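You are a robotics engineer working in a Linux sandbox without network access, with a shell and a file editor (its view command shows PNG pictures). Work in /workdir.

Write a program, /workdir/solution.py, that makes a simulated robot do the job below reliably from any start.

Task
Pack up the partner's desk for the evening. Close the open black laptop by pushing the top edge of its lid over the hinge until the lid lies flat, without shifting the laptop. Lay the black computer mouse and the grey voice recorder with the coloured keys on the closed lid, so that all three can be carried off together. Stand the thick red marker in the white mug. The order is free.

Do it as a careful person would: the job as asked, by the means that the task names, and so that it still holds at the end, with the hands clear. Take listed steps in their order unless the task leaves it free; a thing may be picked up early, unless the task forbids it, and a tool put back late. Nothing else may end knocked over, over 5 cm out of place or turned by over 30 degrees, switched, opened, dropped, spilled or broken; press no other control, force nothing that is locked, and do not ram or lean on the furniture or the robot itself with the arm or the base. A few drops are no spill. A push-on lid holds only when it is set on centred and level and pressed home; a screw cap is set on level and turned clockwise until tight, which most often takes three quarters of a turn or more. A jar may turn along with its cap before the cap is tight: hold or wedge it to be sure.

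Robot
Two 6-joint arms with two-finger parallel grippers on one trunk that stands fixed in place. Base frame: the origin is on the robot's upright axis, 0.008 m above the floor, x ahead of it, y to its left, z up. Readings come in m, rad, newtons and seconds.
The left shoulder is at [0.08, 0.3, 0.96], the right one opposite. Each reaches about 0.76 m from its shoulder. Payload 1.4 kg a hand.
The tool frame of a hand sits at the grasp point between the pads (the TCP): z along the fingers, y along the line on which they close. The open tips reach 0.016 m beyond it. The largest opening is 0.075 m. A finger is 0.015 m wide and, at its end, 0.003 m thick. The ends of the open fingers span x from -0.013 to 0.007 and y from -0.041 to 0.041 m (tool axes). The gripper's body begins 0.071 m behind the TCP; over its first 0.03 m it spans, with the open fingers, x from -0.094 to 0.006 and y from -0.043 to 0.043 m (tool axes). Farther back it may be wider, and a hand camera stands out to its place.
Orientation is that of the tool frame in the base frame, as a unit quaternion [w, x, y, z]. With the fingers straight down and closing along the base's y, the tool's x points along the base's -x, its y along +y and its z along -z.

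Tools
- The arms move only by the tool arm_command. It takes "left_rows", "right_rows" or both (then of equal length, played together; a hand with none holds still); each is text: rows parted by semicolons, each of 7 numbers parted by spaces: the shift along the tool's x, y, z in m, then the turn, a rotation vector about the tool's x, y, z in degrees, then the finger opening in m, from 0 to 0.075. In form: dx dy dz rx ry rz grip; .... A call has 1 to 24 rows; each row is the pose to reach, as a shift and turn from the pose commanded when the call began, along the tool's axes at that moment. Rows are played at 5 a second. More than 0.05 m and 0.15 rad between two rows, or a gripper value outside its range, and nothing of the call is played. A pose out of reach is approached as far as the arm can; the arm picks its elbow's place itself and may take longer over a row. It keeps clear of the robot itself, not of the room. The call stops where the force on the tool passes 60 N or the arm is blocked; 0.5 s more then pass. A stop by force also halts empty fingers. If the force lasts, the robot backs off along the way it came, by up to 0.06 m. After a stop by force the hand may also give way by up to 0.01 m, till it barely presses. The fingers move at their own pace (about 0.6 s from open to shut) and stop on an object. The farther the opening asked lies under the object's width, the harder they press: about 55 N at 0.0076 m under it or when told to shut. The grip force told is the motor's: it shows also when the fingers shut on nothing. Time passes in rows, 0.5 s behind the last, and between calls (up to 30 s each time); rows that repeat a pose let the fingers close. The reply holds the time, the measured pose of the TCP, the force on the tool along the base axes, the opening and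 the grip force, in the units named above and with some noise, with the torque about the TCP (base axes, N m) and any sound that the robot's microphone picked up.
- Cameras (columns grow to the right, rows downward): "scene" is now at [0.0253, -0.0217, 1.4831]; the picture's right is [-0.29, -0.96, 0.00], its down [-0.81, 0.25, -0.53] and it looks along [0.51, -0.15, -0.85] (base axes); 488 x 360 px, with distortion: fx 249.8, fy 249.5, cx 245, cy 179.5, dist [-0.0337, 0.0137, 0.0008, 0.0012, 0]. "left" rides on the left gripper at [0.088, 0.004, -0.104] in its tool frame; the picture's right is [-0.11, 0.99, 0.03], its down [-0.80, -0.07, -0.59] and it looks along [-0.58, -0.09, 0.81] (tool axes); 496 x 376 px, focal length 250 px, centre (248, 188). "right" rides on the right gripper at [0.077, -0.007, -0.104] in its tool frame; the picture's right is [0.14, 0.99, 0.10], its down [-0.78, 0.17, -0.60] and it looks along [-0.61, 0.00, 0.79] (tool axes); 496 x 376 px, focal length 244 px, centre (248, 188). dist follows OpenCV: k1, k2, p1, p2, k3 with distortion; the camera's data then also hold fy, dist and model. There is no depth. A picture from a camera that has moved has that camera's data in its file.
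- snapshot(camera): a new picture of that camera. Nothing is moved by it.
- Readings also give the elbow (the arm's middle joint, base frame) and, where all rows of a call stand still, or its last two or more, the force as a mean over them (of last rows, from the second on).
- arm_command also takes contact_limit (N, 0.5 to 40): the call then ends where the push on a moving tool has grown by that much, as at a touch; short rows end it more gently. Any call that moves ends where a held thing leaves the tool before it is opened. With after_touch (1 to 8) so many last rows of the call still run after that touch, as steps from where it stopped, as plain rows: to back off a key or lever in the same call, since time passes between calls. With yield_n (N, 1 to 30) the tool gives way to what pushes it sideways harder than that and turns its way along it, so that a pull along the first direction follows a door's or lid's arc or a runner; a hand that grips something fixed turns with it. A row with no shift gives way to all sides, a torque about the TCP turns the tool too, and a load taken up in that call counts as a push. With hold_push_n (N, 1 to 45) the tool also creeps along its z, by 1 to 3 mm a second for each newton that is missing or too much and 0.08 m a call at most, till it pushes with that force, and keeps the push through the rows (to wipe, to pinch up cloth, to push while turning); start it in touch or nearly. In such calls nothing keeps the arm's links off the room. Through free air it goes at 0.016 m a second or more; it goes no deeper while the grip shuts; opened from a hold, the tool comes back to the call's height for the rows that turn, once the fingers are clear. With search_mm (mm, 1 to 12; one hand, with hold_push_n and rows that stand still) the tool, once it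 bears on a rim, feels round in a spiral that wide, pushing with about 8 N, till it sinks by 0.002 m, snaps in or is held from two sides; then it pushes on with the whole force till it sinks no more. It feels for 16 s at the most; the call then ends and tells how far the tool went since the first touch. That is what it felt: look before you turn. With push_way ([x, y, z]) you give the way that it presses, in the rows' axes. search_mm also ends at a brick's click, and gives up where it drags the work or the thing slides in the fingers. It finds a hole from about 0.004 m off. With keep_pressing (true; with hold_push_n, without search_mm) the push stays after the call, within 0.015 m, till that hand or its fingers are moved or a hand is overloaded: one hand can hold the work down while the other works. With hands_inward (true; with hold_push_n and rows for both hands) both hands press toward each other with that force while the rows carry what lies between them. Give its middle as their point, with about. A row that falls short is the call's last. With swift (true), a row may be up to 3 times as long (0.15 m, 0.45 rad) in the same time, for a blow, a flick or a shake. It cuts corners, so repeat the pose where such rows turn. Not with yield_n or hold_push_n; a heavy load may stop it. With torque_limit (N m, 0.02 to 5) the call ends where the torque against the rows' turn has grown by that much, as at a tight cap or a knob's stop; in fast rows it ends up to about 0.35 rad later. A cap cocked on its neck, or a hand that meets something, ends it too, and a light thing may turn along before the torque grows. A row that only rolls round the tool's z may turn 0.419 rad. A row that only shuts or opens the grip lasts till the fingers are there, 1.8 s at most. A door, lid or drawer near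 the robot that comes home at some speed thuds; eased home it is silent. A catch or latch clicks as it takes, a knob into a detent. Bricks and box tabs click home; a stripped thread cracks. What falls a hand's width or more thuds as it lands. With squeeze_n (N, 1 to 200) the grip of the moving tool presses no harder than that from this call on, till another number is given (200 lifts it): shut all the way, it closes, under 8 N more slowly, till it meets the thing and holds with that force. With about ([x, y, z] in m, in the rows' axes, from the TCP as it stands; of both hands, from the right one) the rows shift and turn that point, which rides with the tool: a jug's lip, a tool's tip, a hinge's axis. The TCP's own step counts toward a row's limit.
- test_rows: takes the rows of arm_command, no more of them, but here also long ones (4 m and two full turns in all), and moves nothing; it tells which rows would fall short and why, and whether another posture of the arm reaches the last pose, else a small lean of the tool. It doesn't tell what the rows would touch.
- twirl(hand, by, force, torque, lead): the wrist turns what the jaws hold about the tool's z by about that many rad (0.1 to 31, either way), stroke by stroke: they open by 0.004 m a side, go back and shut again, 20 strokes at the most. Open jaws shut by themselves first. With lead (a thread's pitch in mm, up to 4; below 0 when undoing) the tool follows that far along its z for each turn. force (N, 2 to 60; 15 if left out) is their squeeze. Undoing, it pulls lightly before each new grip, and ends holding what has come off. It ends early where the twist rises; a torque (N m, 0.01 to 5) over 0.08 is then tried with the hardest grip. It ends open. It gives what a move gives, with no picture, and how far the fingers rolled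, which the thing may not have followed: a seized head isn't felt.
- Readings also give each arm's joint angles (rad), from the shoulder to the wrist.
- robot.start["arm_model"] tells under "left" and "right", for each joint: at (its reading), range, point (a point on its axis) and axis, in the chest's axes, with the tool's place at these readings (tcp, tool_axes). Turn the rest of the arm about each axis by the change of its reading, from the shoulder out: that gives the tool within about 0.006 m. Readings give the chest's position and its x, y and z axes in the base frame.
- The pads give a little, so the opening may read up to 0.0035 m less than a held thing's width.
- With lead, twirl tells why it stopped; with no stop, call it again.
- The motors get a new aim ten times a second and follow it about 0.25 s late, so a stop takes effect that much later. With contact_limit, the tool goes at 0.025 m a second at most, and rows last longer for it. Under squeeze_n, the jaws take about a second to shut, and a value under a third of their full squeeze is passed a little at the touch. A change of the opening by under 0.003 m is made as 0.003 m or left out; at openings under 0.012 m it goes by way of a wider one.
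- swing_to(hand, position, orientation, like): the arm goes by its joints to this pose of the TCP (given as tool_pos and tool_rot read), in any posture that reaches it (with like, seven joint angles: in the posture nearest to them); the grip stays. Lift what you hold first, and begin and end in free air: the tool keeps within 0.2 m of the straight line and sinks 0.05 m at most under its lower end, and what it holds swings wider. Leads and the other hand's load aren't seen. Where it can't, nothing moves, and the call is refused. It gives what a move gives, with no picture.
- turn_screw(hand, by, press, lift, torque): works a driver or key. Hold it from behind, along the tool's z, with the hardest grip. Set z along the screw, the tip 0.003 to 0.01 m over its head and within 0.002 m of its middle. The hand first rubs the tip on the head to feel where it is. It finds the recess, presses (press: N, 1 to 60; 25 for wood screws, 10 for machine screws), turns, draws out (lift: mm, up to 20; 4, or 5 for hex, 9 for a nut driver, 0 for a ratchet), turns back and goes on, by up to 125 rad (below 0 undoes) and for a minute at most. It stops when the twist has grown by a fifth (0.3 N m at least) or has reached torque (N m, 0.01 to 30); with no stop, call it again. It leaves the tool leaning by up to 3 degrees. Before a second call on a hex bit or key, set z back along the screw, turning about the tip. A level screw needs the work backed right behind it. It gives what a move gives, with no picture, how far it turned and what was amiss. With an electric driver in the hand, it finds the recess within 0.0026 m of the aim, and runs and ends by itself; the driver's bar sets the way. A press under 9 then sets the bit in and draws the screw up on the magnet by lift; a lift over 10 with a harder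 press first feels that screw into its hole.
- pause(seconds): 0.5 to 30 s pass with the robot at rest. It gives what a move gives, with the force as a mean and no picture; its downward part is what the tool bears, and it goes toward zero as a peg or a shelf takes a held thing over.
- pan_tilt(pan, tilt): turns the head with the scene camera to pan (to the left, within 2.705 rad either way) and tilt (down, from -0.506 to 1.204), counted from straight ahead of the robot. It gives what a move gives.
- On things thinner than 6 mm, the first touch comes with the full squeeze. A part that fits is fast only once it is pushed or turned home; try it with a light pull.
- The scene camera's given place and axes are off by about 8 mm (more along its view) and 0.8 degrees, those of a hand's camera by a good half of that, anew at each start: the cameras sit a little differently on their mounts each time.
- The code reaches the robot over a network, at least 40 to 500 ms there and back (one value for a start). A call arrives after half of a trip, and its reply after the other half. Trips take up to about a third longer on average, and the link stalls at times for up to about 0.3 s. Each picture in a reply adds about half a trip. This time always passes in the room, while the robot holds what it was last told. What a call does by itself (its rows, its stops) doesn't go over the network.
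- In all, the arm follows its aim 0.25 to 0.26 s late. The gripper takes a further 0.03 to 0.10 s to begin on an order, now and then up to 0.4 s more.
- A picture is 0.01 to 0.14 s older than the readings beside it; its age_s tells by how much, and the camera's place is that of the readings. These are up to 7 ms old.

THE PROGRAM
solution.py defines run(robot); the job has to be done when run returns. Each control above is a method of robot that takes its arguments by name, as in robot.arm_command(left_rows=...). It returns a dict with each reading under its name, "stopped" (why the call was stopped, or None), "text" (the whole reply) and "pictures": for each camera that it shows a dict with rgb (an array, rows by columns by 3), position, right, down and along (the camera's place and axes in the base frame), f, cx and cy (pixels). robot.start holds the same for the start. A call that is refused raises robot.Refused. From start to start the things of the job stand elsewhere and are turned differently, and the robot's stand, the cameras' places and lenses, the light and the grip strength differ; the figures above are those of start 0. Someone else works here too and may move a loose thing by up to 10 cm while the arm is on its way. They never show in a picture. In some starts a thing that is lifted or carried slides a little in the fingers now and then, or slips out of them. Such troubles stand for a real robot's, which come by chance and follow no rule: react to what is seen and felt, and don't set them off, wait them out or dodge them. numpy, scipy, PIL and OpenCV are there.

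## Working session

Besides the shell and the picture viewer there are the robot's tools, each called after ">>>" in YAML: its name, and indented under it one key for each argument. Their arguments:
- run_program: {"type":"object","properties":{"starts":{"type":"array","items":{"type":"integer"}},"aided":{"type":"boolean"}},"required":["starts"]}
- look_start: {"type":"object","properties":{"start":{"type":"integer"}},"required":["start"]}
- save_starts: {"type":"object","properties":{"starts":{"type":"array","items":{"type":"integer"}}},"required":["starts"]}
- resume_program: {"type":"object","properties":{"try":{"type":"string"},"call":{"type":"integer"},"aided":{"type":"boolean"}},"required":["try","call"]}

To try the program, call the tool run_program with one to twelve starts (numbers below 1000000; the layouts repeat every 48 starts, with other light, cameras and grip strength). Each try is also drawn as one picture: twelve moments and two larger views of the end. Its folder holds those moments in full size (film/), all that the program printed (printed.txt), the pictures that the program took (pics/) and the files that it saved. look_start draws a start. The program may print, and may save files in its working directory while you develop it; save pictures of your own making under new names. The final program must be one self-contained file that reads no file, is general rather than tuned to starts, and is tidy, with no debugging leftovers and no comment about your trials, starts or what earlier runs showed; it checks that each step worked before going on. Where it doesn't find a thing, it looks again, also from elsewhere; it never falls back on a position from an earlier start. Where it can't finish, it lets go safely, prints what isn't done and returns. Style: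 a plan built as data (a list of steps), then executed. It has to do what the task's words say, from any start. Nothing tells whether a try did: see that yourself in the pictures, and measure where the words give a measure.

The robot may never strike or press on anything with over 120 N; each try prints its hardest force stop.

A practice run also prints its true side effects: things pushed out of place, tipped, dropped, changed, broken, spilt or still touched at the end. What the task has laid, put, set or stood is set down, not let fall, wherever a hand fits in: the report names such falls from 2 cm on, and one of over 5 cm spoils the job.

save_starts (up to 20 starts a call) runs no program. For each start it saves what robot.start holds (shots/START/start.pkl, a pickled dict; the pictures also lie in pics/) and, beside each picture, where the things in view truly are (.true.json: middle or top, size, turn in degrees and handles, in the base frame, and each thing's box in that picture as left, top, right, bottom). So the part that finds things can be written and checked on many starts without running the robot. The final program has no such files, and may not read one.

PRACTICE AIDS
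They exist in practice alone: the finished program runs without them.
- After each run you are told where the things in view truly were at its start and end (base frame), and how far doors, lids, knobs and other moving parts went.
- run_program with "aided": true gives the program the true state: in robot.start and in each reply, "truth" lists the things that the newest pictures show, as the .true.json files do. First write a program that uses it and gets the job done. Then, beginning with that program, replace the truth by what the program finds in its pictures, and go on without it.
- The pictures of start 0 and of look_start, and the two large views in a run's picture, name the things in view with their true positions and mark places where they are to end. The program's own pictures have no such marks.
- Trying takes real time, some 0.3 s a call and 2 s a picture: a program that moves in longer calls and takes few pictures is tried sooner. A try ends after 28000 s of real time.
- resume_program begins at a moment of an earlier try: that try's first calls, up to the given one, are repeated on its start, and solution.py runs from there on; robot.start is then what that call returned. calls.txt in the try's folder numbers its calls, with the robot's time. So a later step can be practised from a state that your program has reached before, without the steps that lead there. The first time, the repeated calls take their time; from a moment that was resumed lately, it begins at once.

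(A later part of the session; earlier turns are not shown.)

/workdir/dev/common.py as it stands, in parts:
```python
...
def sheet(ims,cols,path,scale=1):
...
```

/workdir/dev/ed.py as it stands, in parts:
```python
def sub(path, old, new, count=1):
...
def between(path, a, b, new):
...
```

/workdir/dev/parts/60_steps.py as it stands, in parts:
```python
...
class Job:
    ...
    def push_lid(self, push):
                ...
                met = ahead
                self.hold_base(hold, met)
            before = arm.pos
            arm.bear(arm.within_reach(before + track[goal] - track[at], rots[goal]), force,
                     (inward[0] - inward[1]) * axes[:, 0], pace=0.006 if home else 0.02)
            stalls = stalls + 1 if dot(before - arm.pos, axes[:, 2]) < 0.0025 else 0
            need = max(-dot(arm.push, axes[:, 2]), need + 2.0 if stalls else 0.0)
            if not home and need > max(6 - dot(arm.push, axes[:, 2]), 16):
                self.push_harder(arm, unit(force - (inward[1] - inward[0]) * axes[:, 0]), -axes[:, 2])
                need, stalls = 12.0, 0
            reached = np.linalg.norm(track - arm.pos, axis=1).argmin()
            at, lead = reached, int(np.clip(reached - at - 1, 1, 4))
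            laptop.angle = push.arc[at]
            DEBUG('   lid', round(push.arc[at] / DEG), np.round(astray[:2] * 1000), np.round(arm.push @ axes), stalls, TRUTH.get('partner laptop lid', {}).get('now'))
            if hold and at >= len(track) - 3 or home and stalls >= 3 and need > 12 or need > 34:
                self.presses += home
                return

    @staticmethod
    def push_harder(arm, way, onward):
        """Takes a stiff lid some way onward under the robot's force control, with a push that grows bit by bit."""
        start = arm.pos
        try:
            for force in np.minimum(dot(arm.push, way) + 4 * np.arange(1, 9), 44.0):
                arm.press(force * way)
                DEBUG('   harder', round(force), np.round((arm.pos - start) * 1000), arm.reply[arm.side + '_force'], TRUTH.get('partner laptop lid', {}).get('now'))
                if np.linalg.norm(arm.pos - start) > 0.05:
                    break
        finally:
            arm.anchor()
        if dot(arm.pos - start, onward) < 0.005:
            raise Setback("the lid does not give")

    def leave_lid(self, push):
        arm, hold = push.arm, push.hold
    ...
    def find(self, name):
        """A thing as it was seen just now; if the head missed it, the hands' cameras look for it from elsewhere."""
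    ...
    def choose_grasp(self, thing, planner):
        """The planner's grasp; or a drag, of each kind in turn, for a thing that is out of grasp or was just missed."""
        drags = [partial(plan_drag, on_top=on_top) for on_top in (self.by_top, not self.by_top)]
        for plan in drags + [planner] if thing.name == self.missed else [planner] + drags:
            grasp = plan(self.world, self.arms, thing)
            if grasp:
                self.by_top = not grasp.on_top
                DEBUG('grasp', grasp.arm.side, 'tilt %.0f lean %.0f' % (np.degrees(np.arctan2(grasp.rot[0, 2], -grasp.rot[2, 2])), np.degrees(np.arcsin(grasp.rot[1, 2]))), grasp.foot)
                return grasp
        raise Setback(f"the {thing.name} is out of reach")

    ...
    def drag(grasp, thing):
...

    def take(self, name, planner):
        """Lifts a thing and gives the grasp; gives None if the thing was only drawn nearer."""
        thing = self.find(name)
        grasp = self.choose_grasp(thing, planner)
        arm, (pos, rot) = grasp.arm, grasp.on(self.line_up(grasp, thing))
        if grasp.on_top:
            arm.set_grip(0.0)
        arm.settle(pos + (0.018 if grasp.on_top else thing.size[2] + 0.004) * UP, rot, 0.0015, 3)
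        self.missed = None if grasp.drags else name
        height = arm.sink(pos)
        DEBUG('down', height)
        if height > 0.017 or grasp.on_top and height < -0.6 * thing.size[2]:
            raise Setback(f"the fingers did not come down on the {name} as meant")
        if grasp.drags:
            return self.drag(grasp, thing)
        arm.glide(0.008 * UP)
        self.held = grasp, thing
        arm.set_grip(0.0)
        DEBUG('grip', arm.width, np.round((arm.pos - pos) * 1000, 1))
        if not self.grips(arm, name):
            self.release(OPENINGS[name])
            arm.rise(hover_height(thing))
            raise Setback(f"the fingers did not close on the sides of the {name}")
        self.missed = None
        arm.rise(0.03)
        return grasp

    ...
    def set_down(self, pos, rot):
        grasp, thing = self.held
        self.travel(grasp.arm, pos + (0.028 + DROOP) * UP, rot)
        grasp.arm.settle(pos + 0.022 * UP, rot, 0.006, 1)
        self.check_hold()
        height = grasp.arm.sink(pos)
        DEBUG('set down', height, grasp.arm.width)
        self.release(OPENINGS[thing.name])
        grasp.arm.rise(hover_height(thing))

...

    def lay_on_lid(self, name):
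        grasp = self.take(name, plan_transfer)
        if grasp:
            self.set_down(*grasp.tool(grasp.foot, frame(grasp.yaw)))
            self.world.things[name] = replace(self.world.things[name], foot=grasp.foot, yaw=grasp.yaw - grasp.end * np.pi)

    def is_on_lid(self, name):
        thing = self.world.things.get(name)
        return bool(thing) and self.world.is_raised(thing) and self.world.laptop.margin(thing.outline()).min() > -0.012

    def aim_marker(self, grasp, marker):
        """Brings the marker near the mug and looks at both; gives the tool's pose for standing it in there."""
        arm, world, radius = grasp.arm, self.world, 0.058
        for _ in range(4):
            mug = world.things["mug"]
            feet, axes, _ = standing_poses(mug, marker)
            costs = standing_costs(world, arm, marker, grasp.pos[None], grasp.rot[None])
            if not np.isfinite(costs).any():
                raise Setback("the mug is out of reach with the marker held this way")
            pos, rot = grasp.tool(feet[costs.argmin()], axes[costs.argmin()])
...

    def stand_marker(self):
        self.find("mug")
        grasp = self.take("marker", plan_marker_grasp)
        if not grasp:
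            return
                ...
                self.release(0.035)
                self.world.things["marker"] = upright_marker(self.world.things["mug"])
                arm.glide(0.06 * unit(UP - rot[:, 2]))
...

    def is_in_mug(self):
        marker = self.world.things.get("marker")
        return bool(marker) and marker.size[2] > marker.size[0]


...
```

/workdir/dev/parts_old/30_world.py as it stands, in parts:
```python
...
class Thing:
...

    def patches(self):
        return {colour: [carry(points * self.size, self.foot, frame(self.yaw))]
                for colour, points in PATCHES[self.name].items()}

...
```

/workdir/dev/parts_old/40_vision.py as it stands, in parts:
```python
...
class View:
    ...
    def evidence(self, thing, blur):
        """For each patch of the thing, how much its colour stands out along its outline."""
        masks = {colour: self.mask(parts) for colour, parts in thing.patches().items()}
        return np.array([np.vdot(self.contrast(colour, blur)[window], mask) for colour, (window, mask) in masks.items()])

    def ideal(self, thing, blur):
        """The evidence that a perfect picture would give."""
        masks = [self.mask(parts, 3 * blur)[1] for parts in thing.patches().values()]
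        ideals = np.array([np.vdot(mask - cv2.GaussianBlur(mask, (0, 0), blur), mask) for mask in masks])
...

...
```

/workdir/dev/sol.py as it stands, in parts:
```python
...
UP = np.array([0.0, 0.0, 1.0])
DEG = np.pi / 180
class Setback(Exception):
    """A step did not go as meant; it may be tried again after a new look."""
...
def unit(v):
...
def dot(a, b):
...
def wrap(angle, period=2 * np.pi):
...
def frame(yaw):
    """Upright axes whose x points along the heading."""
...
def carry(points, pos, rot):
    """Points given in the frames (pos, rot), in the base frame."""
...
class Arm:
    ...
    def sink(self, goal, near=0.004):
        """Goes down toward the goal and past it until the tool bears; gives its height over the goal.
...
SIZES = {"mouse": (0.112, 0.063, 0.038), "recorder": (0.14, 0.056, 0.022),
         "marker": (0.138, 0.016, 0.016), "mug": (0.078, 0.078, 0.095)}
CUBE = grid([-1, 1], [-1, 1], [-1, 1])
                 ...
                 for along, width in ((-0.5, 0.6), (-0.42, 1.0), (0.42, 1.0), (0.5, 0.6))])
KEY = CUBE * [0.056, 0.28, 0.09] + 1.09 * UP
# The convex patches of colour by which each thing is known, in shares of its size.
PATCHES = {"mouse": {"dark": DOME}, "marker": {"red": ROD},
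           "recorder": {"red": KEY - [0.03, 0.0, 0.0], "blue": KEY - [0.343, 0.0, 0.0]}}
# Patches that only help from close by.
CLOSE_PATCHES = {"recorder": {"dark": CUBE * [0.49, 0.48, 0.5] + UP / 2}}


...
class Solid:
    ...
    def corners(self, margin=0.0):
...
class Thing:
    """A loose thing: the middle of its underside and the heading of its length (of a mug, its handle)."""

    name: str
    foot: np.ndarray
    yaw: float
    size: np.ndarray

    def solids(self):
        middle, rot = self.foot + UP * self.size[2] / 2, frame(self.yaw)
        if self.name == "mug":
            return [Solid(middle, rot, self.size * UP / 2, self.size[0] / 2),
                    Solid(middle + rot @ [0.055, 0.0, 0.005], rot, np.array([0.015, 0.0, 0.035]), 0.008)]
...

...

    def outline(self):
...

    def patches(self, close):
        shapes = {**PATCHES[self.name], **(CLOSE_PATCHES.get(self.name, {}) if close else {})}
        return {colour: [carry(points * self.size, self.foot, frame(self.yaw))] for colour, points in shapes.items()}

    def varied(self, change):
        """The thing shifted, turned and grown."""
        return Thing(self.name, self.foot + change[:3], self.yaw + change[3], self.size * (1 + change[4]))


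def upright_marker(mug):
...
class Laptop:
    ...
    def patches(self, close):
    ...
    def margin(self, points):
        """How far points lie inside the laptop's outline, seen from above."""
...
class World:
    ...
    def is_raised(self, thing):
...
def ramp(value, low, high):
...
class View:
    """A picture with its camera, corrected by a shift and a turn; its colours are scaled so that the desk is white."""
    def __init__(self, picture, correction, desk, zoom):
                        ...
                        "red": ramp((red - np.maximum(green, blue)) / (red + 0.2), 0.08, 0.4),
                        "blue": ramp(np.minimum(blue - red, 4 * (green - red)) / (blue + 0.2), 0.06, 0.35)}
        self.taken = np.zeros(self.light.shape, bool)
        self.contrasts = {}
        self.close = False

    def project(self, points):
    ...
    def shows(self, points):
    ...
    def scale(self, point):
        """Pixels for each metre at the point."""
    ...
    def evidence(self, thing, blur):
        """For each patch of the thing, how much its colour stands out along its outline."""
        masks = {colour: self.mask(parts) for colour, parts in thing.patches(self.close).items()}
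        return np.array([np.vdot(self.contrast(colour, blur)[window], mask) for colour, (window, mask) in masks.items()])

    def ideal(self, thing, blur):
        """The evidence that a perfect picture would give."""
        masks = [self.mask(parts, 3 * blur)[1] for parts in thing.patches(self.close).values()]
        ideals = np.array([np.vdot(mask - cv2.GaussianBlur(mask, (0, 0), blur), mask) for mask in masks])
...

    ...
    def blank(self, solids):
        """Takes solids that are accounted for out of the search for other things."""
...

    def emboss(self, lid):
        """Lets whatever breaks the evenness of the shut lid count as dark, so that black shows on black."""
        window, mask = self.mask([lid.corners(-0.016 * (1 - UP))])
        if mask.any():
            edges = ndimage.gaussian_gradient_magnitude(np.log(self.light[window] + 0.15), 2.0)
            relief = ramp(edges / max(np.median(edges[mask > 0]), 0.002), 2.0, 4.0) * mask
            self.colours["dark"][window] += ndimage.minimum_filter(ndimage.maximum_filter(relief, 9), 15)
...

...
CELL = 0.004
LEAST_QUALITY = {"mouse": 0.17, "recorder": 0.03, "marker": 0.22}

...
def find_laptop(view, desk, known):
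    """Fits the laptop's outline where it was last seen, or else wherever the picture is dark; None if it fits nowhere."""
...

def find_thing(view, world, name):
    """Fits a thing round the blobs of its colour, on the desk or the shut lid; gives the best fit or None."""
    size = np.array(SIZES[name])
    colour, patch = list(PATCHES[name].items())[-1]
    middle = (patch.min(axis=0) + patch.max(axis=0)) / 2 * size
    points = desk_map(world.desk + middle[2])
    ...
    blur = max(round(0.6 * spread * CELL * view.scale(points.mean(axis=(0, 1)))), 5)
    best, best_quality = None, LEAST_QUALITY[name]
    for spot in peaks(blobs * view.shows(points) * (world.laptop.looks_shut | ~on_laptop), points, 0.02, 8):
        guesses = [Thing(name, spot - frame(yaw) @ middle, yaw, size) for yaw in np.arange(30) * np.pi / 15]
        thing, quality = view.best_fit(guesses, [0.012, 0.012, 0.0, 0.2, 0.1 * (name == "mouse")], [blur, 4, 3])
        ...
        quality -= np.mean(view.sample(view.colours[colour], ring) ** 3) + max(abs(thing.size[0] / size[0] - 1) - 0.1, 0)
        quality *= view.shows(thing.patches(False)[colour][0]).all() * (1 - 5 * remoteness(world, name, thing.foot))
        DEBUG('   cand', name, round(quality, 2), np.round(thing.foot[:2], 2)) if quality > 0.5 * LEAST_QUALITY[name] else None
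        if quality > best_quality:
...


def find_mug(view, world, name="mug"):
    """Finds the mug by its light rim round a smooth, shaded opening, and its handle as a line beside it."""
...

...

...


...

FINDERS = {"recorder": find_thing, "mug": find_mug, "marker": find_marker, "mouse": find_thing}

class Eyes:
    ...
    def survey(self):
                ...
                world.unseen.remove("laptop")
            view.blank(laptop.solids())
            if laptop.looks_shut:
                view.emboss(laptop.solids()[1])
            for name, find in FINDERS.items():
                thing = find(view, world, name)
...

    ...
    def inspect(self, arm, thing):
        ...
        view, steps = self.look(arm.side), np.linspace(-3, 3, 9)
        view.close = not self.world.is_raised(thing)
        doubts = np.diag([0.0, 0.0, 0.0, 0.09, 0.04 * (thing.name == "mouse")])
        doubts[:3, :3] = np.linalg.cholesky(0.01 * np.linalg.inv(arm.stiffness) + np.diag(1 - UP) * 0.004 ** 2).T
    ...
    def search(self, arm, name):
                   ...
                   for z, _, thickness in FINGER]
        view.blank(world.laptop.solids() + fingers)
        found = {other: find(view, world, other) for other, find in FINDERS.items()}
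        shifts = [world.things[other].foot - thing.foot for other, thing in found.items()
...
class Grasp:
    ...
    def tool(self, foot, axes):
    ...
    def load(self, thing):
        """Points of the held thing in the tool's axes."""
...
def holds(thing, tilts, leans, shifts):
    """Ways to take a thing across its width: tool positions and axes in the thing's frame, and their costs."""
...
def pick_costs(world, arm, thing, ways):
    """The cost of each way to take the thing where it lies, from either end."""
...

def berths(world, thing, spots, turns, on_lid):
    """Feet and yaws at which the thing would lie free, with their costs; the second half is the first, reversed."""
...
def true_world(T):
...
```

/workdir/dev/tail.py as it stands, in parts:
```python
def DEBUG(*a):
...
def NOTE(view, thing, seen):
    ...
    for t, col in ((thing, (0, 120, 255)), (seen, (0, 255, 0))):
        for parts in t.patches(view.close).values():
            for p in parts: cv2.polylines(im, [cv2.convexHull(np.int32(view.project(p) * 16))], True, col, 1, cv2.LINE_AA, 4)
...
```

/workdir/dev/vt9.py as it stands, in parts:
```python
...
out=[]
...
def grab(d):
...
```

View /tmp/a.png

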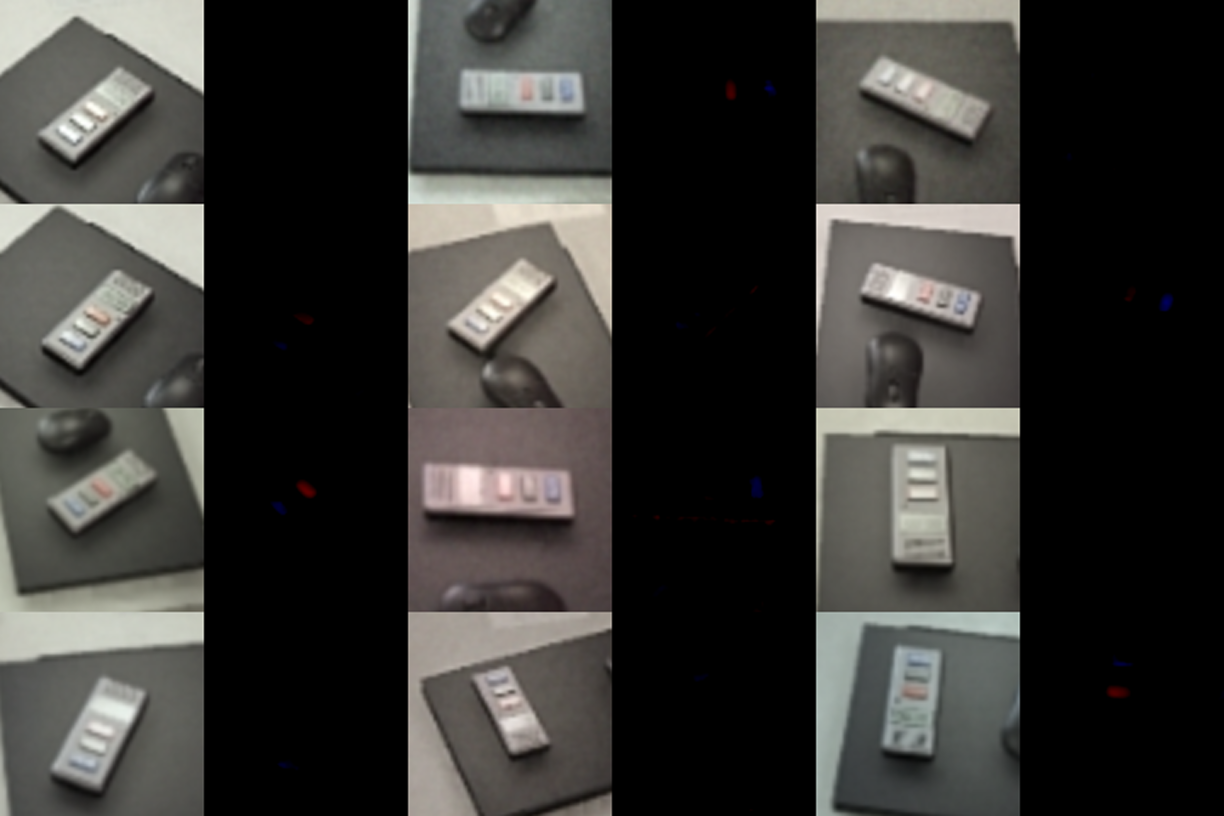

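```bash
cd /workdir/dev; cp -r parts parts_bak_040; cat ed.py build.py; cat > e1.py <<'EOF'
from ed import *
# things carry the patches by which they are seen
sub(3,'''KEY = CUBE * [0.056, 0.28, 0.09] + 1.09 * UP
''','''BODY = CUBE * [0.49, 0.48, 0.5] + UP / 2
KEY = CUBE * [0.056, 0.28, 0.09] + 1.09 * UP
''')
sub(3,'''# Patches that only help from close by.
CLOSE_PATCHES = {"recorder": {"dark": CUBE * [0.49, 0.48, 0.5] + UP / 2}}
''','')
sub(3,'''    """A loose thing: the middle of its underside and the heading of its length (of a mug, its handle)."""
''','''    """A loose thing: the middle of its underside and the heading of its length (of a mug, its handle).

    Its looks are the patches by which it is fitted to a picture. Its place is presumed until it has been seen there.
    """
''')
sub(3,'''    size: np.ndarray

    def solids(self):
        middle''','''    size: np.ndarray
    looks: dict = None
    presumed: bool = False

    def solids(self):
        middle''')
sub(3,'''    def patches(self, close):
        shapes = {**PATCHES[self.name], **(CLOSE_PATCHES.get(self.name, {}) if close else {})}
        return {colour: [carry(points * self.size, self.foot, frame(self.yaw))] for colour, points in shapes.items()}
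''','''    def patches(self):
        return {colour: [carry(shape * self.size, self.foot, frame(self.yaw))] for colour, shape in self.looks.items()}
''')
sub(3,'''        return Thing(self.name, self.foot + change[:3], self.yaw + change[3], self.size * (1 + change[4]))
''','''        return replace(self, foot=self.foot + change[:3], yaw=self.yaw + change[3], size=self.size * (1 + change[4]))
''')
sub(3,'''    def patches(self, close):
        return {"dark"''','''    def patches(self):
        return {"dark"''')
sub(4,'''0.06, 0.35)}
''','''0.06, 0.35),
                        "pale": np.zeros_like(self.light)}
''')
sub(4,'''        self.close = False
''','')
sub(4,'thing.patches(self.close).items()','thing.patches().items()')
sub(4,'thing.patches(self.close).values()','thing.patches().values()')
sub(4,'''        """Lets whatever breaks the evenness of the shut lid count as dark, so that black shows on black."""
''','''        """On the shut lid, lets what is lighter count as pale and what is uneven as dark, so that even black shows."""
''')
sub(4,'''            edges = ndimage.gaussian_gradient_magnitude(np.log(self.light[window] + 0.15), 2.0)
''','''            light = self.light[window]
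            self.colours["pale"][window] = ramp(light - np.median(light[mask > 0]), 0.08, 0.25) * mask
            edges = ndimage.gaussian_gradient_magnitude(np.log(light + 0.15), 2.0)
''')
sub(4,'LEAST_QUALITY = {"mouse": 0.17, "recorder": 0.03, "marker": 0.22}','LEAST_QUALITY = {"dark": 0.17, "blue": 0.03, "red": 0.22, "pale": 0.3}')
sub(4,'''def find_thing(view, world, name):''','''def find_thing(view, world, name, looks=None):''')
sub(4,'''    size = np.array(SIZES[name])
    colour, patch = list(PATCHES[name].items())[-1]
''','''    size, looks = np.array(SIZES[name]), looks or PATCHES[name]
    colour, patch = list(looks.items())[-1]
''')
sub(4,'best, best_quality = None, LEAST_QUALITY[name]','best, best_quality = None, LEAST_QUALITY[colour]')
sub(4,'0.5 * LEAST_QUALITY[name]','0.5 * LEAST_QUALITY[colour]')
sub(4,'yaw, size) for yaw in np.arange(30)','yaw, size, looks) for yaw in np.arange(30)')
sub(4,'thing.patches(False)[colour]','thing.patches()[colour]')
sub(4,'''def find_mug(view''','''def find_recorder(view, world, name):
    """The recorder by its keys, or else, as glare may bleach these, by its pale body on the shut lid."""
    by_keys, known = find_thing(view, world, name), world.things.get(name)
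    if by_keys or not known:
        return by_keys
    by_body = find_thing(view, world, name, {"pale": BODY})
    return by_body and replace(by_body, yaw=known.yaw + wrap(by_body.yaw - known.yaw, np.pi))


def find_mug(view''')
sub(4,'FINDERS = {"recorder": find_thing,','FINDERS = {"recorder": find_recorder,')
sub(4,'''        view.close = not self.world.is_raised(thing)
''','''        body = {"dark": BODY} if thing.name == "recorder" and not self.world.is_raised(thing) else {}
        thing = replace(thing, looks={**PATCHES[thing.name], **body})
''')
# steps
sub(6,'''                self.push_harder(arm, unit(force - (inward[1] - inward[0]) * axes[:, 0]), -axes[:, 2])
''','''                way = unit(force - (inward[1] - inward[0]) * axes[:, 0])
                if dot(self.push_harder(arm, way, 8), -axes[:, 2]) < 0.005:
                    raise Setback("the lid does not give")
''')
sub(6,'''                self.presses += home
''','''                if home and not hold and need > 4 - dot(arm.push, axes[:, 2]):
                    self.push_harder(arm, -UP, 2)
                self.presses += home
''')
sub(6,'''    def push_harder(arm, way, onward):
        """Takes a stiff lid some way onward under the robot's force control, with a push that grows bit by bit."""''','''    def push_harder(arm, way, rounds):
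        """Pushes a stiff lid under the robot's force control, harder in each round; gives the tool's shift."""''')
sub(6,'4 * np.arange(1, 9), 44.0','4 * np.arange(1, rounds + 1), 44.0')
sub(6,'''        if dot(arm.pos - start, onward) < 0.005:
            raise Setback("the lid does not give")

    def leave_lid''','''        return arm.pos - start

    def leave_lid''')
sub(6,'''    def take(self, name, planner):
        """Lifts a thing and gives the grasp; gives None if the thing was only drawn nearer."""
        thing = self.find(name)
        grasp = self.choose_grasp(thing, planner)
''','''    def take(self, thing, planner):
        """Lifts a thing and gives the grasp; gives None if the thing was only drawn nearer."""
        name, grasp = thing.name, self.choose_grasp(thing, planner)
''')
sub(6,'''            return self.drag(grasp, thing)
''','''            self.drag(grasp, thing)
            return None
''')
sub(6,'''        height = grasp.arm.sink(pos)
        DEBUG('set down', height, grasp.arm.width)
''','''        grasp.arm.sink(pos)
        DEBUG('set down', (grasp.arm.pos - pos)[2], grasp.arm.width)
''')
between(6,'    def lay_on_lid','    def aim_marker','''    def lay_on_lid(self, name):
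        thing = self.find(name)
        grasp = None if self.is_on_lid(name) else self.take(thing, plan_transfer)
        if grasp:
            self.set_down(*grasp.tool(grasp.foot, frame(grasp.yaw)))
            self.world.things[name] = replace(thing, foot=grasp.foot, yaw=grasp.yaw - grasp.end * np.pi, presumed=True)

    def is_on_lid(self, name):
        thing = self.world.things.get(name)
        if not thing or thing.presumed:
            return False
        return self.world.is_raised(thing) and self.world.laptop.margin(thing.outline()).min() > -0.012

''')
sub(6,'''        grasp = self.take("marker", plan_marker_grasp)
''','''        marker = self.find("marker")
        grasp = None if self.is_in_mug() else self.take(marker, plan_marker_grasp)
''')
sub(6,'''= upright_marker(self.world.things["mug"])''','''= replace(upright_marker(self.world.things["mug"]), presumed=True)''')
sub(6,'''bool(marker) and marker.size[2]''','''bool(marker) and not marker.presumed and marker.size[2]''')
sub(6,'''        for plan in drags + [planner] if thing.name == self.missed else [planner] + drags:
''','''        if thing.name == self.missed:
            plans = drags + [planner]
        else:
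            plans = [planner] if is_handy(self.world, self.arms, thing) else [planner] + drags
        for plan in plans:
''')
sub(6,'''        raise Setback(f"the {thing.name} is out of reach")''','''        raise Setback(f"the {thing.name} or a free place for it is out of reach")''')
sub(5,'''def berths(world''','''def is_handy(world, arms, thing):
    """Whether the thing is so easy to take where it lies that drawing it elsewhere would gain nothing."""
    ways = holds(thing, [-15, 0, 15], [0], [0.0])
    return min(pick_costs(world, arm, thing, ways).min() for arm in arms) < 1


def berths(world''')
EOF
python3 e1.py; sed -i 's/t.patches(view.close)/t.patches()/' tail.py; python3 build.py dev; grep -n "def aim_marker" -B3 parts/60_steps.py | head -20
```

```text
def sub(path, old, new, count=1):
    path='/workdir/dev/parts/'+{1:'10_geometry',2:'20_arm',3:'30_world',4:'40_vision',5:'50_planning',6:'60_steps'}[path]+'.py'
    s=open(path).read()
    assert old in s, (path, old)
    open(path,'w').write(s.replace(old,new,count))
def between(path, a, b, new):
    path='/workdir/dev/parts/'+{1:'10_geometry',2:'20_arm',3:'30_world',4:'40_vision',5:'50_planning',6:'60_steps'}[path]+'.py'
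    s=open(path).read(); i=s.index(a); j=s.index(b,i) if b else len(s)
    open(path,'w').write(s[:i]+new+s[j:])
import glob,sys,re
mode=sys.argv[1] if len(sys.argv)>1 else 'dev'
src=''.join(open(f).read() for f in sorted(glob.glob('/workdir/dev/parts/*.py')))
if mode=='final':
    src=''.join(l for l in src.splitlines(True) if not l.strip().startswith('DEBUG('))
    open('/workdir/solution.py','w').write(src)
else:
    src+=open('/workdir/dev/tail.py').read()
    open('/workdir/dev/sol.py','w').write(src)
    for extra in sys.argv[2:]: src+=open(extra).read()
    open('/workdir/solution.py','w').write(src)
329-            return False
330-        return self.world.is_raised(thing) and self.world.laptop.margin(thing.outline()).min() > -0.012
331-
332:    def aim_marker(self, grasp, marker):
```

```bash
cd /workdir/dev; cat > e2.py <<'EOF'
from ed import *
sub(4,'''    def emboss(self, lid):
        """On the shut lid, lets what is lighter count as pale and what is uneven as dark, so that even black shows."""
        window, mask = self.mask([lid.corners(-0.016 * (1 - UP))])
        if mask.any():
''','''    def blank_laptop(self, laptop):
        """Blanks the laptop; on its shut lid, what is lighter then counts as pale, and what is uneven as dark."""
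        self.blank(laptop.solids())
        window, mask = self.mask([laptop.solids()[1].corners(-0.016 * (1 - UP))])
        if laptop.looks_shut and mask.any():
''')
sub(4,'''            view.blank(laptop.solids())
            if laptop.looks_shut:
                view.emboss(laptop.solids()[1])
''','''            view.blank_laptop(laptop)
''')
sub(4,'''        view.blank(world.laptop.solids() + fingers)
''','''        view.blank_laptop(world.laptop)
        view.blank(fingers)
''')
EOF
python3 e2.py; python3 build.py dev; cat > vt10.py <<'EOF'
from vt9 import *
def neg(d):
    log=pickle.load(open(d+'/log.pkl','rb')); T={}
    for n,k,r in log:
        T.update({t['name']:t for t in r.get('truth',[])})
        if n=='snapshot' and k['camera']=='scene' and T['partner laptop lid']['now']<3: return dict(pic=r['pictures']['scene'],T=dict(T))
def one(d):
    res=os.path.basename(d)
    for b in (grab(d),neg(d)):
        if not b: continue
        w=true_world(b['T']); t=w.things['recorder']; L=w.laptop
        v=View(b['pic'],np.zeros(6),w.desk,2); w.laptop=find_laptop(v,w.desk,L); v.blank_laptop(w.laptop); out.clear()
        sol.LEAST_QUALITY['pale']=0.02
        f=find_thing(v,w,'recorder',{'pale':BODY})
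        res+=' | %s %s'%(out[:1], f and (np.round((f.foot-t.foot-(w.laptop.foot-L.foot))*1000),round(wrap(f.yaw-t.yaw,np.pi)/DEG)))
    return res
from multiprocessing import Pool
print('\n'.join(Pool(2).map(one,sorted(glob.glob('/workdir/runs/03[7-9]_*')+glob.glob('/workdir/runs/04*_*')))))
EOF
python3 vt10.py 2>&1 | sed 's/cand recorder//g; s/array//g' | tail -32
```

```text
037_start10 | [' 0.43 [ 0.41 -0.18]'] (([8., 1., 0.]), -1) | [' 0.14 [ 0.61 -0.07]'] (([ 172., -200.,   24.]), 63)
037_start11 | [' 0.3 [ 0.57 -0.12]'] (([10.,  7.,  0.]), 0) | [' 0.2 [ 0.62 -0.06]'] (([ 164., -174.,   24.]), -8)
037_start13 | [' 0.36 [ 0.42 -0.24]'] (([22., -4.,  0.]), 0) | [' 0.09 [ 0.57 -0.18]'] (([ 133., -233.,   24.]), 77)
037_start14 | [' 0.42 [ 0.66 -0.17]'] (([22.,  0., -1.]), 0) | [' 0.02 [ 0.6 -0.1]'] None
037_start17 | [' 0.35 [0.39 0.1 ]'] (([ 8., -3.,  0.]), 0) | [' 0.12 [ 0.61 -0.03]'] (([  95., -316.,   24.]), -85)
037_start18 | [] None | [' 0.19 [ 0.64 -0.21]'] (([ 158., -294.,   24.]), -6)
037_start20 | [' 0.45 [ 0.7  -0.19]'] (([-14.,  10.,  -1.]), 1) | [' 0.01 [ 0.59 -0.01]'] None
037_start21 | [' 0.42 [ 0.6  -0.04]'] (([14.,  1.,  0.]), -1) | [] None
037_start22 | [' 0.38 [ 0.48 -0.1 ]'] (([ 9., -2.,  0.]), 1) | [' 0.01 [ 0.61 -0.06]'] None
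037_start9 | [' 0.47 [ 0.51 -0.07]'] (([14.,  4.,  0.]), 0) | [] None
038_start17 | [' 0.4 [ 0.61 -0.15]'] (([13., -1.,  0.]), -1) | [' 0.03 [ 0.61 -0.11]'] (([ 157., -207.,   24.]), 87)
038_start21 | [' 0.38 [ 0.58 -0.07]'] (([15., -2.,  0.]), 0) | [' 0.01 [ 0.6  -0.02]'] None
038_start22 | [' 0.44 [ 0.62 -0.04]'] (([12.,  3.,  0.]), 1) | [' 0.01 [ 0.61 -0.05]'] None
038_start23 | [' 0.47 [ 0.42 -0.06]'] (([11.,  2., -1.]), 0) | [' 0.02 [ 0.59 -0.07]'] None
038_start24 | [' 0.41 [ 0.41 -0.1 ]'] (([10.,  1.,  0.]), 0) | [' 0.03 [ 0.57 -0.13]'] (([ 127., -214.,   24.]), 33)
038_start25 | [' 0.43 [ 0.42 -0.02]'] (([ 6.,  7., -1.]), -1) | [] None
038_start27 | [' 0.37 [ 0.6  -0.16]'] (([20., -1.,  0.]), 0) | [' 0.03 [ 0.59 -0.1 ]'] (([ 149., -200.,   24.]), 2)
038_start30 | [' 0.41 [ 0.56 -0.12]'] (([17.,  2., -1.]), 2) | [] None
038_start31 | [' 0.6 [0.65 0.01]'] (([12.,  7., -1.]), 1) | [' 0.01 [0.59 0.05]'] None
038_start32 | [' 0.06 [ 0.46 -0.17]'] (([25., 14., -1.]), 14) | [' 0.27 [ 0.5  -0.19]'] (([ 135., -159.,   24.]), 89)
040_start48 | [' 0.4 [ 0.6  -0.16]'] (([14.,  4.,  0.]), 0) | [' 0.03 [ 0.63 -0.14]'] (([  66., -216.,   24.]), -53)
040_start51 | [' 0.02 [ 0.48 -0.2 ]'] None | [' 0.24 [ 0.48 -0.18]'] (([  61., -229.,   24.]), -51)
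040_start52 | [' 0.49 [ 0.57 -0.09]'] (([13.,  4., -1.]), 0) | [' 0.11 [ 0.6  -0.08]'] (([ 140., -208.,   24.]), 81)
040_start53 | [' 0.38 [ 0.5  -0.17]'] (([10.,  2.,  0.]), 1) | [' 0.14 [ 0.54 -0.18]'] (([  62., -226.,   24.]), -31)
040_start56 | [' 0.44 [ 0.56 -0.04]'] (([22., -9., -1.]), -2) | [] None
040_start63 | [' 0.45 [ 0.66 -0.08]'] (([16., -1., -2.]), 1) | [' 0.05 [ 0.66 -0.06]'] (([  73., -201.,   24.]), 57)
040_start64 | [' 0.35 [ 0.55 -0.13]'] (([16., -0.,  0.]), 1) | [' 0.11 [ 0.58 -0.12]'] (([ 157., -318.,   24.]), -8)
040_start74 | [' 0.64 [ 0.54 -0.06]'] (([12.,  2., -1.]), 1) | [' 0.1 [ 0.57 -0.12]'] (([  92., -224.,   24.]), -78)
040_start80 | [' 0.12 [ 0.47 -0.16]'] (([21., 16., -1.]), 18) | [' 0.25 [ 0.51 -0.18]'] (([ 133., -159.,   24.]), 90)
040_start81 | [' 0.34 [ 0.67 -0.31]'] (([ 31., -11.,   0.]), 0) | [' 0.04 [ 0.61 -0.11]'] (([  86., -245.,   24.]), -29)
```

```bash
cd /workdir/dev; cat > e3.py <<'EOF'
from ed import *
between(4,'''            light = self.light[window]
''','''            self.contrasts = {}

    def best_fit''','''            light = self.light[window]
            edges = ndimage.gaussian_gradient_magnitude(np.log(light + 0.15), 2.0)
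            relief = ramp(edges / max(np.median(edges[mask > 0]), 0.002), 2.0, 4.0) * mask
            self.colours["dark"][window] += ndimage.minimum_filter(ndimage.maximum_filter(relief, 9), 15)
            ground = ndimage.grey_opening(light, round(0.07 * self.scale(laptop.foot)))
            self.colours["pale"][window] = ramp(light - ground, 0.06, 0.25) * mask
''')
sub(4,'{"pale": BODY}','{"pale": BODY[BODY[:, 2] > 0.5]}')
sub(4,'by its pale body','by its pale top')
EOF
python3 e3.py; python3 build.py dev; sed -i "s/{'pale':BODY}/{'pale':BODY[BODY[:,2]>.5]}/" vt10.py; python3 vt10.py 2>&1 | sed 's/cand recorder//g; s/array//g' | cut -c1-95 | tail -32
```

```text
037_start10 | [' 0.81 [ 0.4  -0.18]'] (([-3.,  5.,  0.]), -1) | [] None
037_start11 | [' 0.74 [ 0.56 -0.12]'] (([-6.,  7.,  0.]), -1) | [] None
037_start13 | [' 0.68 [ 0.4  -0.24]'] (([9., 3., 0.]), -1) | [] None
037_start14 | [' 0.73 [ 0.64 -0.17]'] (([-1.,  4., -1.]), -2) | [] None
037_start17 | [' 0.79 [0.38 0.1 ]'] (([ 3., -0.,  0.]), -2) | [] None
037_start18 | [' 0.77 [ 0.63 -0.29]'] (([0., 6., 0.]), 2) | [] None
037_start20 | [' 0.78 [ 0.7  -0.19]'] (([-12.,   8.,  -1.]), -1) | [' 0.02 [ 0.84 -0.15]'] (([ 
037_start21 | [' 0.46 [ 0.59 -0.04]'] (([-4.,  1.,  0.]), 0) | [] None
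037_start22 | [' 0.62 [ 0.46 -0.1 ]'] (([-5.,  1.,  0.]), 0) | [] None
037_start9 | [' 0.74 [ 0.5  -0.07]'] (([-1.,  5.,  0.]), 0) | [] None
038_start17 | [' 0.7 [ 0.59 -0.14]'] (([-5.,  4.,  0.]), -2) | [] None
038_start21 | [' 0.45 [ 0.56 -0.07]'] (([-4., -0.,  0.]), 0) | [] None
038_start22 | [' 0.61 [ 0.6  -0.04]'] (([-8.,  6.,  0.]), 2) | [] None
038_start23 | [' 0.77 [ 0.4  -0.06]'] (([-1.,  4., -1.]), 0) | [] None
038_start24 | [' 0.69 [ 0.39 -0.1 ]'] (([-3.,  4.,  0.]), 0) | [] None
038_start25 | [' 0.83 [ 0.41 -0.03]'] (([ 0.,  1., -1.]), -1) | [] None
038_start27 | [' 0.72 [ 0.59 -0.15]'] (([2., 5., 0.]), -1) | [] None
038_start30 | [' 0.64 [ 0.54 -0.12]'] (([-2.,  5., -1.]), 0) | [] None
038_start31 | [' 0.64 [0.63 0.  ]'] (([-6.,  5., -1.]), 1) | [] None
038_start32 | [' 0.66 [ 0.44 -0.18]'] (([-1.,  1., -1.]), -2) | [] None
040_start48 | [' 0.62 [ 0.58 -0.16]'] (([-2.,  6.,  0.]), 0) | [] None
040_start51 | [' 0.75 [ 0.45 -0.21]'] (([-1.,  6., -1.]), 0) | [] None
040_start52 | [' 0.61 [ 0.56 -0.09]'] (([-3.,  4., -1.]), 0) | [] None
040_start53 | [' 0.64 [ 0.48 -0.17]'] (([-4.,  7.,  0.]), 2) | [] None
040_start56 | [' 0.59 [ 0.54 -0.04]'] (([ 3., -7., -1.]), -1) | [] None
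040_start63 | [' 0.08 [ 0.7  -0.24]'] (([  59., -156.,   -2.]), 18) | [] None
040_start64 | [' 0.7 [ 0.53 -0.13]'] (([-1.,  4.,  0.]), 2) | [] None
040_start74 | [' 0.77 [ 0.53 -0.06]'] (([-2.,  4., -1.]), 1) | [] None
040_start80 | [' 0.72 [ 0.45 -0.17]'] (([-3.,  2., -1.]), 0) | [] None
040_start81 | [' 0.61 [ 0.64 -0.3 ]'] (([ 6., -1.,  0.]), 1) | [] None
```

```bash
cd /workdir/dev; sed -i 's/round(0.07 \* self.scale/round(0.09 * self.scale/' parts/40_vision.py; python3 build.py dev; python3 vt10.py 2>&1 | sed 's/cand recorder//g; s/array//g' | awk -F'|' '{print $1, substr($2,4,6), substr($3,4,6)}' | paste - - - 
```

```text
037_start10   0.72   None	037_start11   0.73   None	037_start13   0.71   None
037_start14   0.68   None	037_start17   0.79   0.05 	037_start18   0.76   None
037_start20   0.79   0.02 	037_start21   0.29   None	037_start22   0.4 [  None
037_start9   0.59   None	038_start17   0.64   None	038_start21   0.33   None
038_start22   0.56   None	038_start23   0.75   None	038_start24   0.69   None
038_start25   0.76   0.04 	038_start27   0.76   None	038_start30   0.52   None
038_start31   0.66   None	038_start32   0.56   None	040_start48   0.28   None
040_start51   0.76   None	040_start52   0.57   None	040_start53   0.61   None
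040_start56   0.59   None	040_start63   0.13   None	040_start64   0.49   None
040_start74   0.32   None	040_start80   0.62   0.02 	040_start81   0.63   0.01 
```

```bash
cd /workdir/dev; cat > vt11.py <<'EOF'
from vt9 import *
ims=[]
for n in sys.argv[1:]:
    b=grab('/workdir/runs/'+n); w=true_world(b['T']); t=w.things['recorder']; L=w.laptop
    v=View(b['pic'],np.zeros(6),w.desk,2); w.laptop=find_laptop(v,w.desk,L); v.blank_laptop(w.laptop)
    c=v.project(L.foot).astype(int); sl=np.s_[c[1]-130:c[1]+130,c[0]-150:c[0]+150]
    ims+=[cv2.resize(b['pic']['rgb'],None,fx=2,fy=2)[sl],np.uint8(255*v.colours['pale'][sl])]
sheet(ims,4,'/tmp/a.png')
EOF
python3 vt11.py 040_start63 040_start48 037_start21 040_start74
```

```text
(no output)
```

View /tmp/a.png

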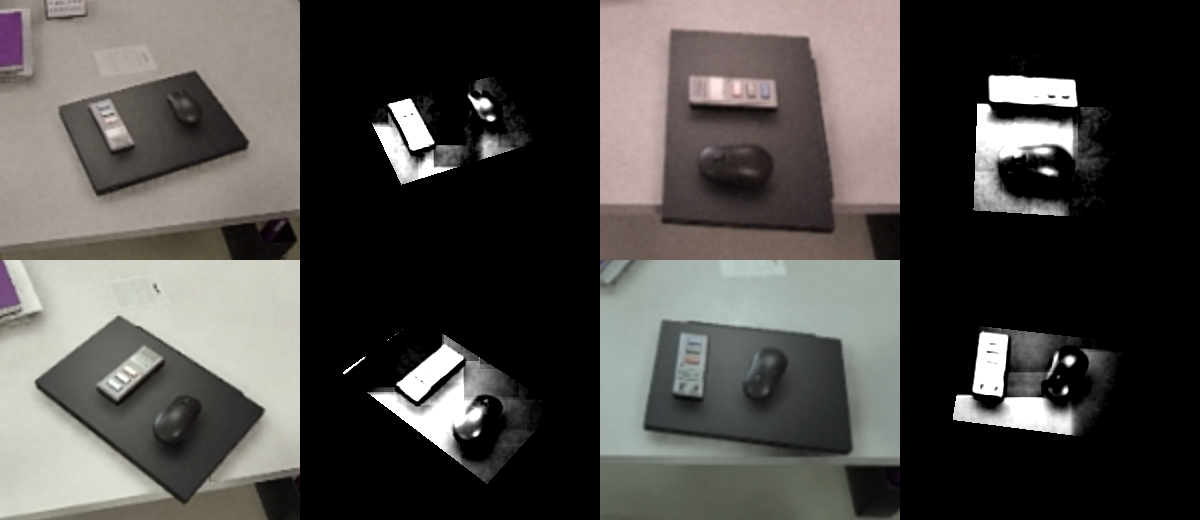

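```bash
cd /workdir/dev; cat > e4.py <<'EOF'
from ed import *
between(4,'''            self.colours["dark"][window] += ndimage.minimum''','''            self.contrasts = {}

    def best_fit''','''            relief = ndimage.minimum_filter(ndimage.maximum_filter(relief, 9), 15)
            self.colours["dark"][window] += relief
            self.colours["pale"][window] = relief * ramp(light - np.median(light[mask > 0]), 0.08, 0.25)
''')
sub(4,'on its shut lid, what is lighter then counts as pale, and what is uneven as dark.','whatever breaks the evenness of its shut lid then counts as dark, and if light as pale.')
EOF
python3 e4.py; python3 build.py dev; python3 vt10.py 2>&1 | sed 's/cand recorder//g; s/array//g' | awk -F'|' '{print $1, substr($2,4,6), substr($2,25,20), substr($3,4,6)}' | paste - - 
```

```text
037_start10   0.7 [ (([-3.,  5.,  0.]),   None	037_start11   0.35   (([-7.,  5.,  0.]),  0.02 
037_start13   0.41   (([10.,  1.,  0.]),  None	037_start14   0.42   (([ 2.,  6., -1.]),  None
037_start17   0.56  ([2., 1., 0.]), -1)   None	037_start18   0.31   (([ 37., -25.,   0.  None
037_start20   0.64   (([-12.,   8.,  -1.  0.03 	037_start21   0.43   (([-2., -0.,  0.]),  None
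037_start22   0.35   (([-5.,  7.,  0.]),  None	037_start9   0.25   (([-1.,  6.,  0.]),  None
038_start17   0.28   (([12., 33.,  0.]),  None	038_start21   0.43   (([-3., -4.,  0.]),  None
038_start22   0.49   (([-4.,  4.,  0.]),  None	038_start23   0.64   (([-1.,  5., -1.]),  None
038_start24   0.57   (([-3.,  1.,  0.]),  None	038_start25   0.59   (([ 0.,  3., -1.]),  None
038_start27   0.65   (([-0.,  6.,  0.]),  None	038_start30   0.29   (([-31.,  47.,  -1.  None
038_start31   0.58  ([-6.,  5., -1.]), -  0.04 	038_start32   0.56   (([-1.,  3., -1.]),  None
040_start48   0.55   (([-3.,  7.,  0.]),  None	040_start51   0.82   (([-1.,  5., -1.]),  None
040_start52   0.83   (([-1.,  4., -1.]),  None	040_start53   0.69   (([-4.,  6.,  0.]),  None
040_start56   0.52   (([  6., -10.,  -1.  None	040_start63   0.52   (([-4.,  5., -2.]),  None
040_start64   0.48   (([-0.,  2.,  0.]),  None	040_start74   0.67   (([-2.,  4., -1.]),  None
040_start80   0.64   (([-2.,  3., -1.]),  None	040_start81   0.3 [ (([12., -1.,  0.]),   None
```

```bash
cd /workdir/dev; cat > e5.py <<'EOF'
from ed import *
between(4,'''            relief = ndimage.minimum_filter''','''            self.contrasts = {}

    def best_fit''','''            self.colours["dark"][window] += ndimage.minimum_filter(ndimage.maximum_filter(relief, 9), 15)
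            lid = np.uint8(200 * np.minimum(np.where(mask > 0, light, np.median(light[mask > 0])), 1))
            ground = cv2.medianBlur(lid, 2 * round(0.08 * self.scale(laptop.foot)) + 1) / 200
            self.colours["pale"][window] = ramp(light - ground, 0.08, 0.25) * mask
''')
sub(4,'whatever breaks the evenness of its shut lid then counts as dark, and if light as pale.','on its shut lid, what is uneven then counts as dark, and what is lighter as pale.')
EOF
python3 e5.py; python3 build.py dev; python3 vt10.py 2>&1 | sed 's/cand recorder//g; s/array//g' | awk -F'|' '{print $1, substr($2,4,6), substr($2,25,20), substr($3,4,6)}' | paste - - 
```

```text
037_start10   0.75   (([-3.,  5.,  0.]),  0.15 	037_start11   0.65   (([-6.,  7.,  0.]),  0.06 
037_start13   0.53   (([10.,  5.,  0.]),  0.04 	037_start14   0.66   (([ 1.,  6., -1.]),  None
037_start17   0.62  ([2., 0., 0.]), -2)   0.04 	037_start18   0.78   (([3., 4., 0.]), 0)  0.18 
037_start20   0.67   (([-11.,   8.,  -1.  0.03 	037_start21   0.51   (([-2., -1.,  0.]),  None
037_start22   0.52   (([-6.,  6.,  0.]),  None	037_start9   0.7 [ (([-1.,  6.,  0.]),   None
038_start17   0.74   (([-3.,  4.,  0.]),  None	038_start21   0.52   (([-1., -1.,  0.]),  None
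038_start22   0.61   (([-5.,  4.,  0.]),  None	038_start23   0.67   (([-0.,  3., -1.]),  None
038_start24   0.62   (([-3.,  2.,  0.]),  0.02 	038_start25   0.76   (([ 1.,  2., -1.]),  None
038_start27   0.61   (([3., 6., 0.]), 0)  0.02 	038_start30   0.7 [ (([-0.,  4., -1.]),   None
038_start31   0.64  ([-6.,  6., -1.]), 0  0.01 	038_start32   0.26   (([ 1.,  1., -1.]),  0.27 
040_start48   0.7 [ (([-2.,  6.,  0.]),   0.02 	040_start51   0.08   (([44., 13., -1.]),  0.09 
040_start52   0.61   (([-4.,  4., -1.]),  0.05 	040_start53   0.71   (([-2.,  6.,  0.]),  0.06 
040_start56   0.56   (([ 6., -7., -1.]),  None	040_start63   0.78   (([-1.,  2., -2.]),  0.03 
040_start64   0.69   (([2., 4., 0.]), 0)  0.05 	040_start74   0.71   (([-1.,  5., -1.]),  0.01 
040_start80   0.4 [ (([-2.,  1., -1.]),   0.08 	040_start81   0.46   (([11., -1.,  0.]),  0.02 
```

```bash
cd /workdir/dev; cat > e6.py <<'EOF'
from ed import *
between(4,'''            lid = np.uint8(200''','''            self.colours["pale"][window] =''','''            ground = ndimage.grey_opening(light, round(0.075 * self.scale(laptop.foot))).clip(np.median(light[mask > 0]))
''')
sub(4,'"pale": 0.3}','"pale": 0.25}')
EOF
python3 e6.py; python3 build.py dev; python3 vt10.py 2>&1 | sed 's/cand recorder//g; s/array//g' | awk -F'|' '{print $1, substr($2,4,6), substr($2,25,20), substr($3,4,6)}' | paste - - 
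```

```text
037_start10   0.71   (([-3.,  4.,  0.]),  None	037_start11   0.72   (([-6.,  7.,  0.]),  None
037_start13   0.52   (([10.,  3.,  0.]),  None	037_start14   0.69   (([ 3.,  7., -1.]),  None
037_start17   0.6 [ [3., 0., 0.]), 1)   None	037_start18   0.8 [ (([1., 5., 0.]), 1)   None
037_start20   0.66   (([-12.,   8.,  -1.  None	037_start21   0.52   (([-4.,  3.,  0.]),  None
037_start22   0.51   (([-5.,  8.,  0.]),  None	037_start9   0.7 [ (([-1.,  6.,  0.]),   None
038_start17   0.76   (([-4.,  4.,  0.]),  None	038_start21   0.5 [ (([-4.,  3.,  0.]),   None
038_start22   0.63   (([-6.,  4.,  0.]),  None	038_start23   0.65   (([-0.,  5., -1.]),  None
038_start24   0.63   (([-3.,  2.,  0.]),  None	038_start25   0.76   (([ 2.,  3., -1.]),  None
038_start27   0.72   (([2., 6., 0.]), -2  None	038_start30   0.65   (([ 0.,  3., -1.]),  None
038_start31   0.63  ([-6.,  5., -1.]), -  None	038_start32   0.63   (([-1.,  1., -1.]),  None
040_start48   0.67   (([-2.,  7.,  0.]),  None	040_start51   0.75   (([-1.,  6., -1.]),  None
040_start52   0.63   (([-4.,  4., -1.]),  None	040_start53   0.71   (([-3.,  6.,  0.]),  None
040_start56   0.58   (([ 8., -8., -1.]),  None	040_start63   0.8 [ (([-1.,  3., -2.]),   None
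040_start64   0.67   (([-1.,  4.,  0.]),  None	040_start74   0.79   (([-1.,  4., -1.]),  None
040_start80   0.7 [ (([-2.,  1., -1.]),   None	040_start81   0.41   (([13., -0.,  0.]),  None
```

```bash
cd /workdir; for d in runs/03[78]_* runs/040_*; do tac $d/debug.txt | awk '/snap/{exit} /cand mouse/{print $4}' | sort -rn | head -1 | tr '\n' ' '; done; echo; cd dev; python3 build.py dev
```

```text
0.29 0.41 0.35 0.31 0.24 0.38 0.37 0.53 0.51 0.55 0.34 0.47 0.48 0.52 0.5 0.6 0.31 0.47 0.37 0.39 0.29 0.45 0.33 0.57 0.47 0.5 0.5 0.4 0.29 0.48 
```

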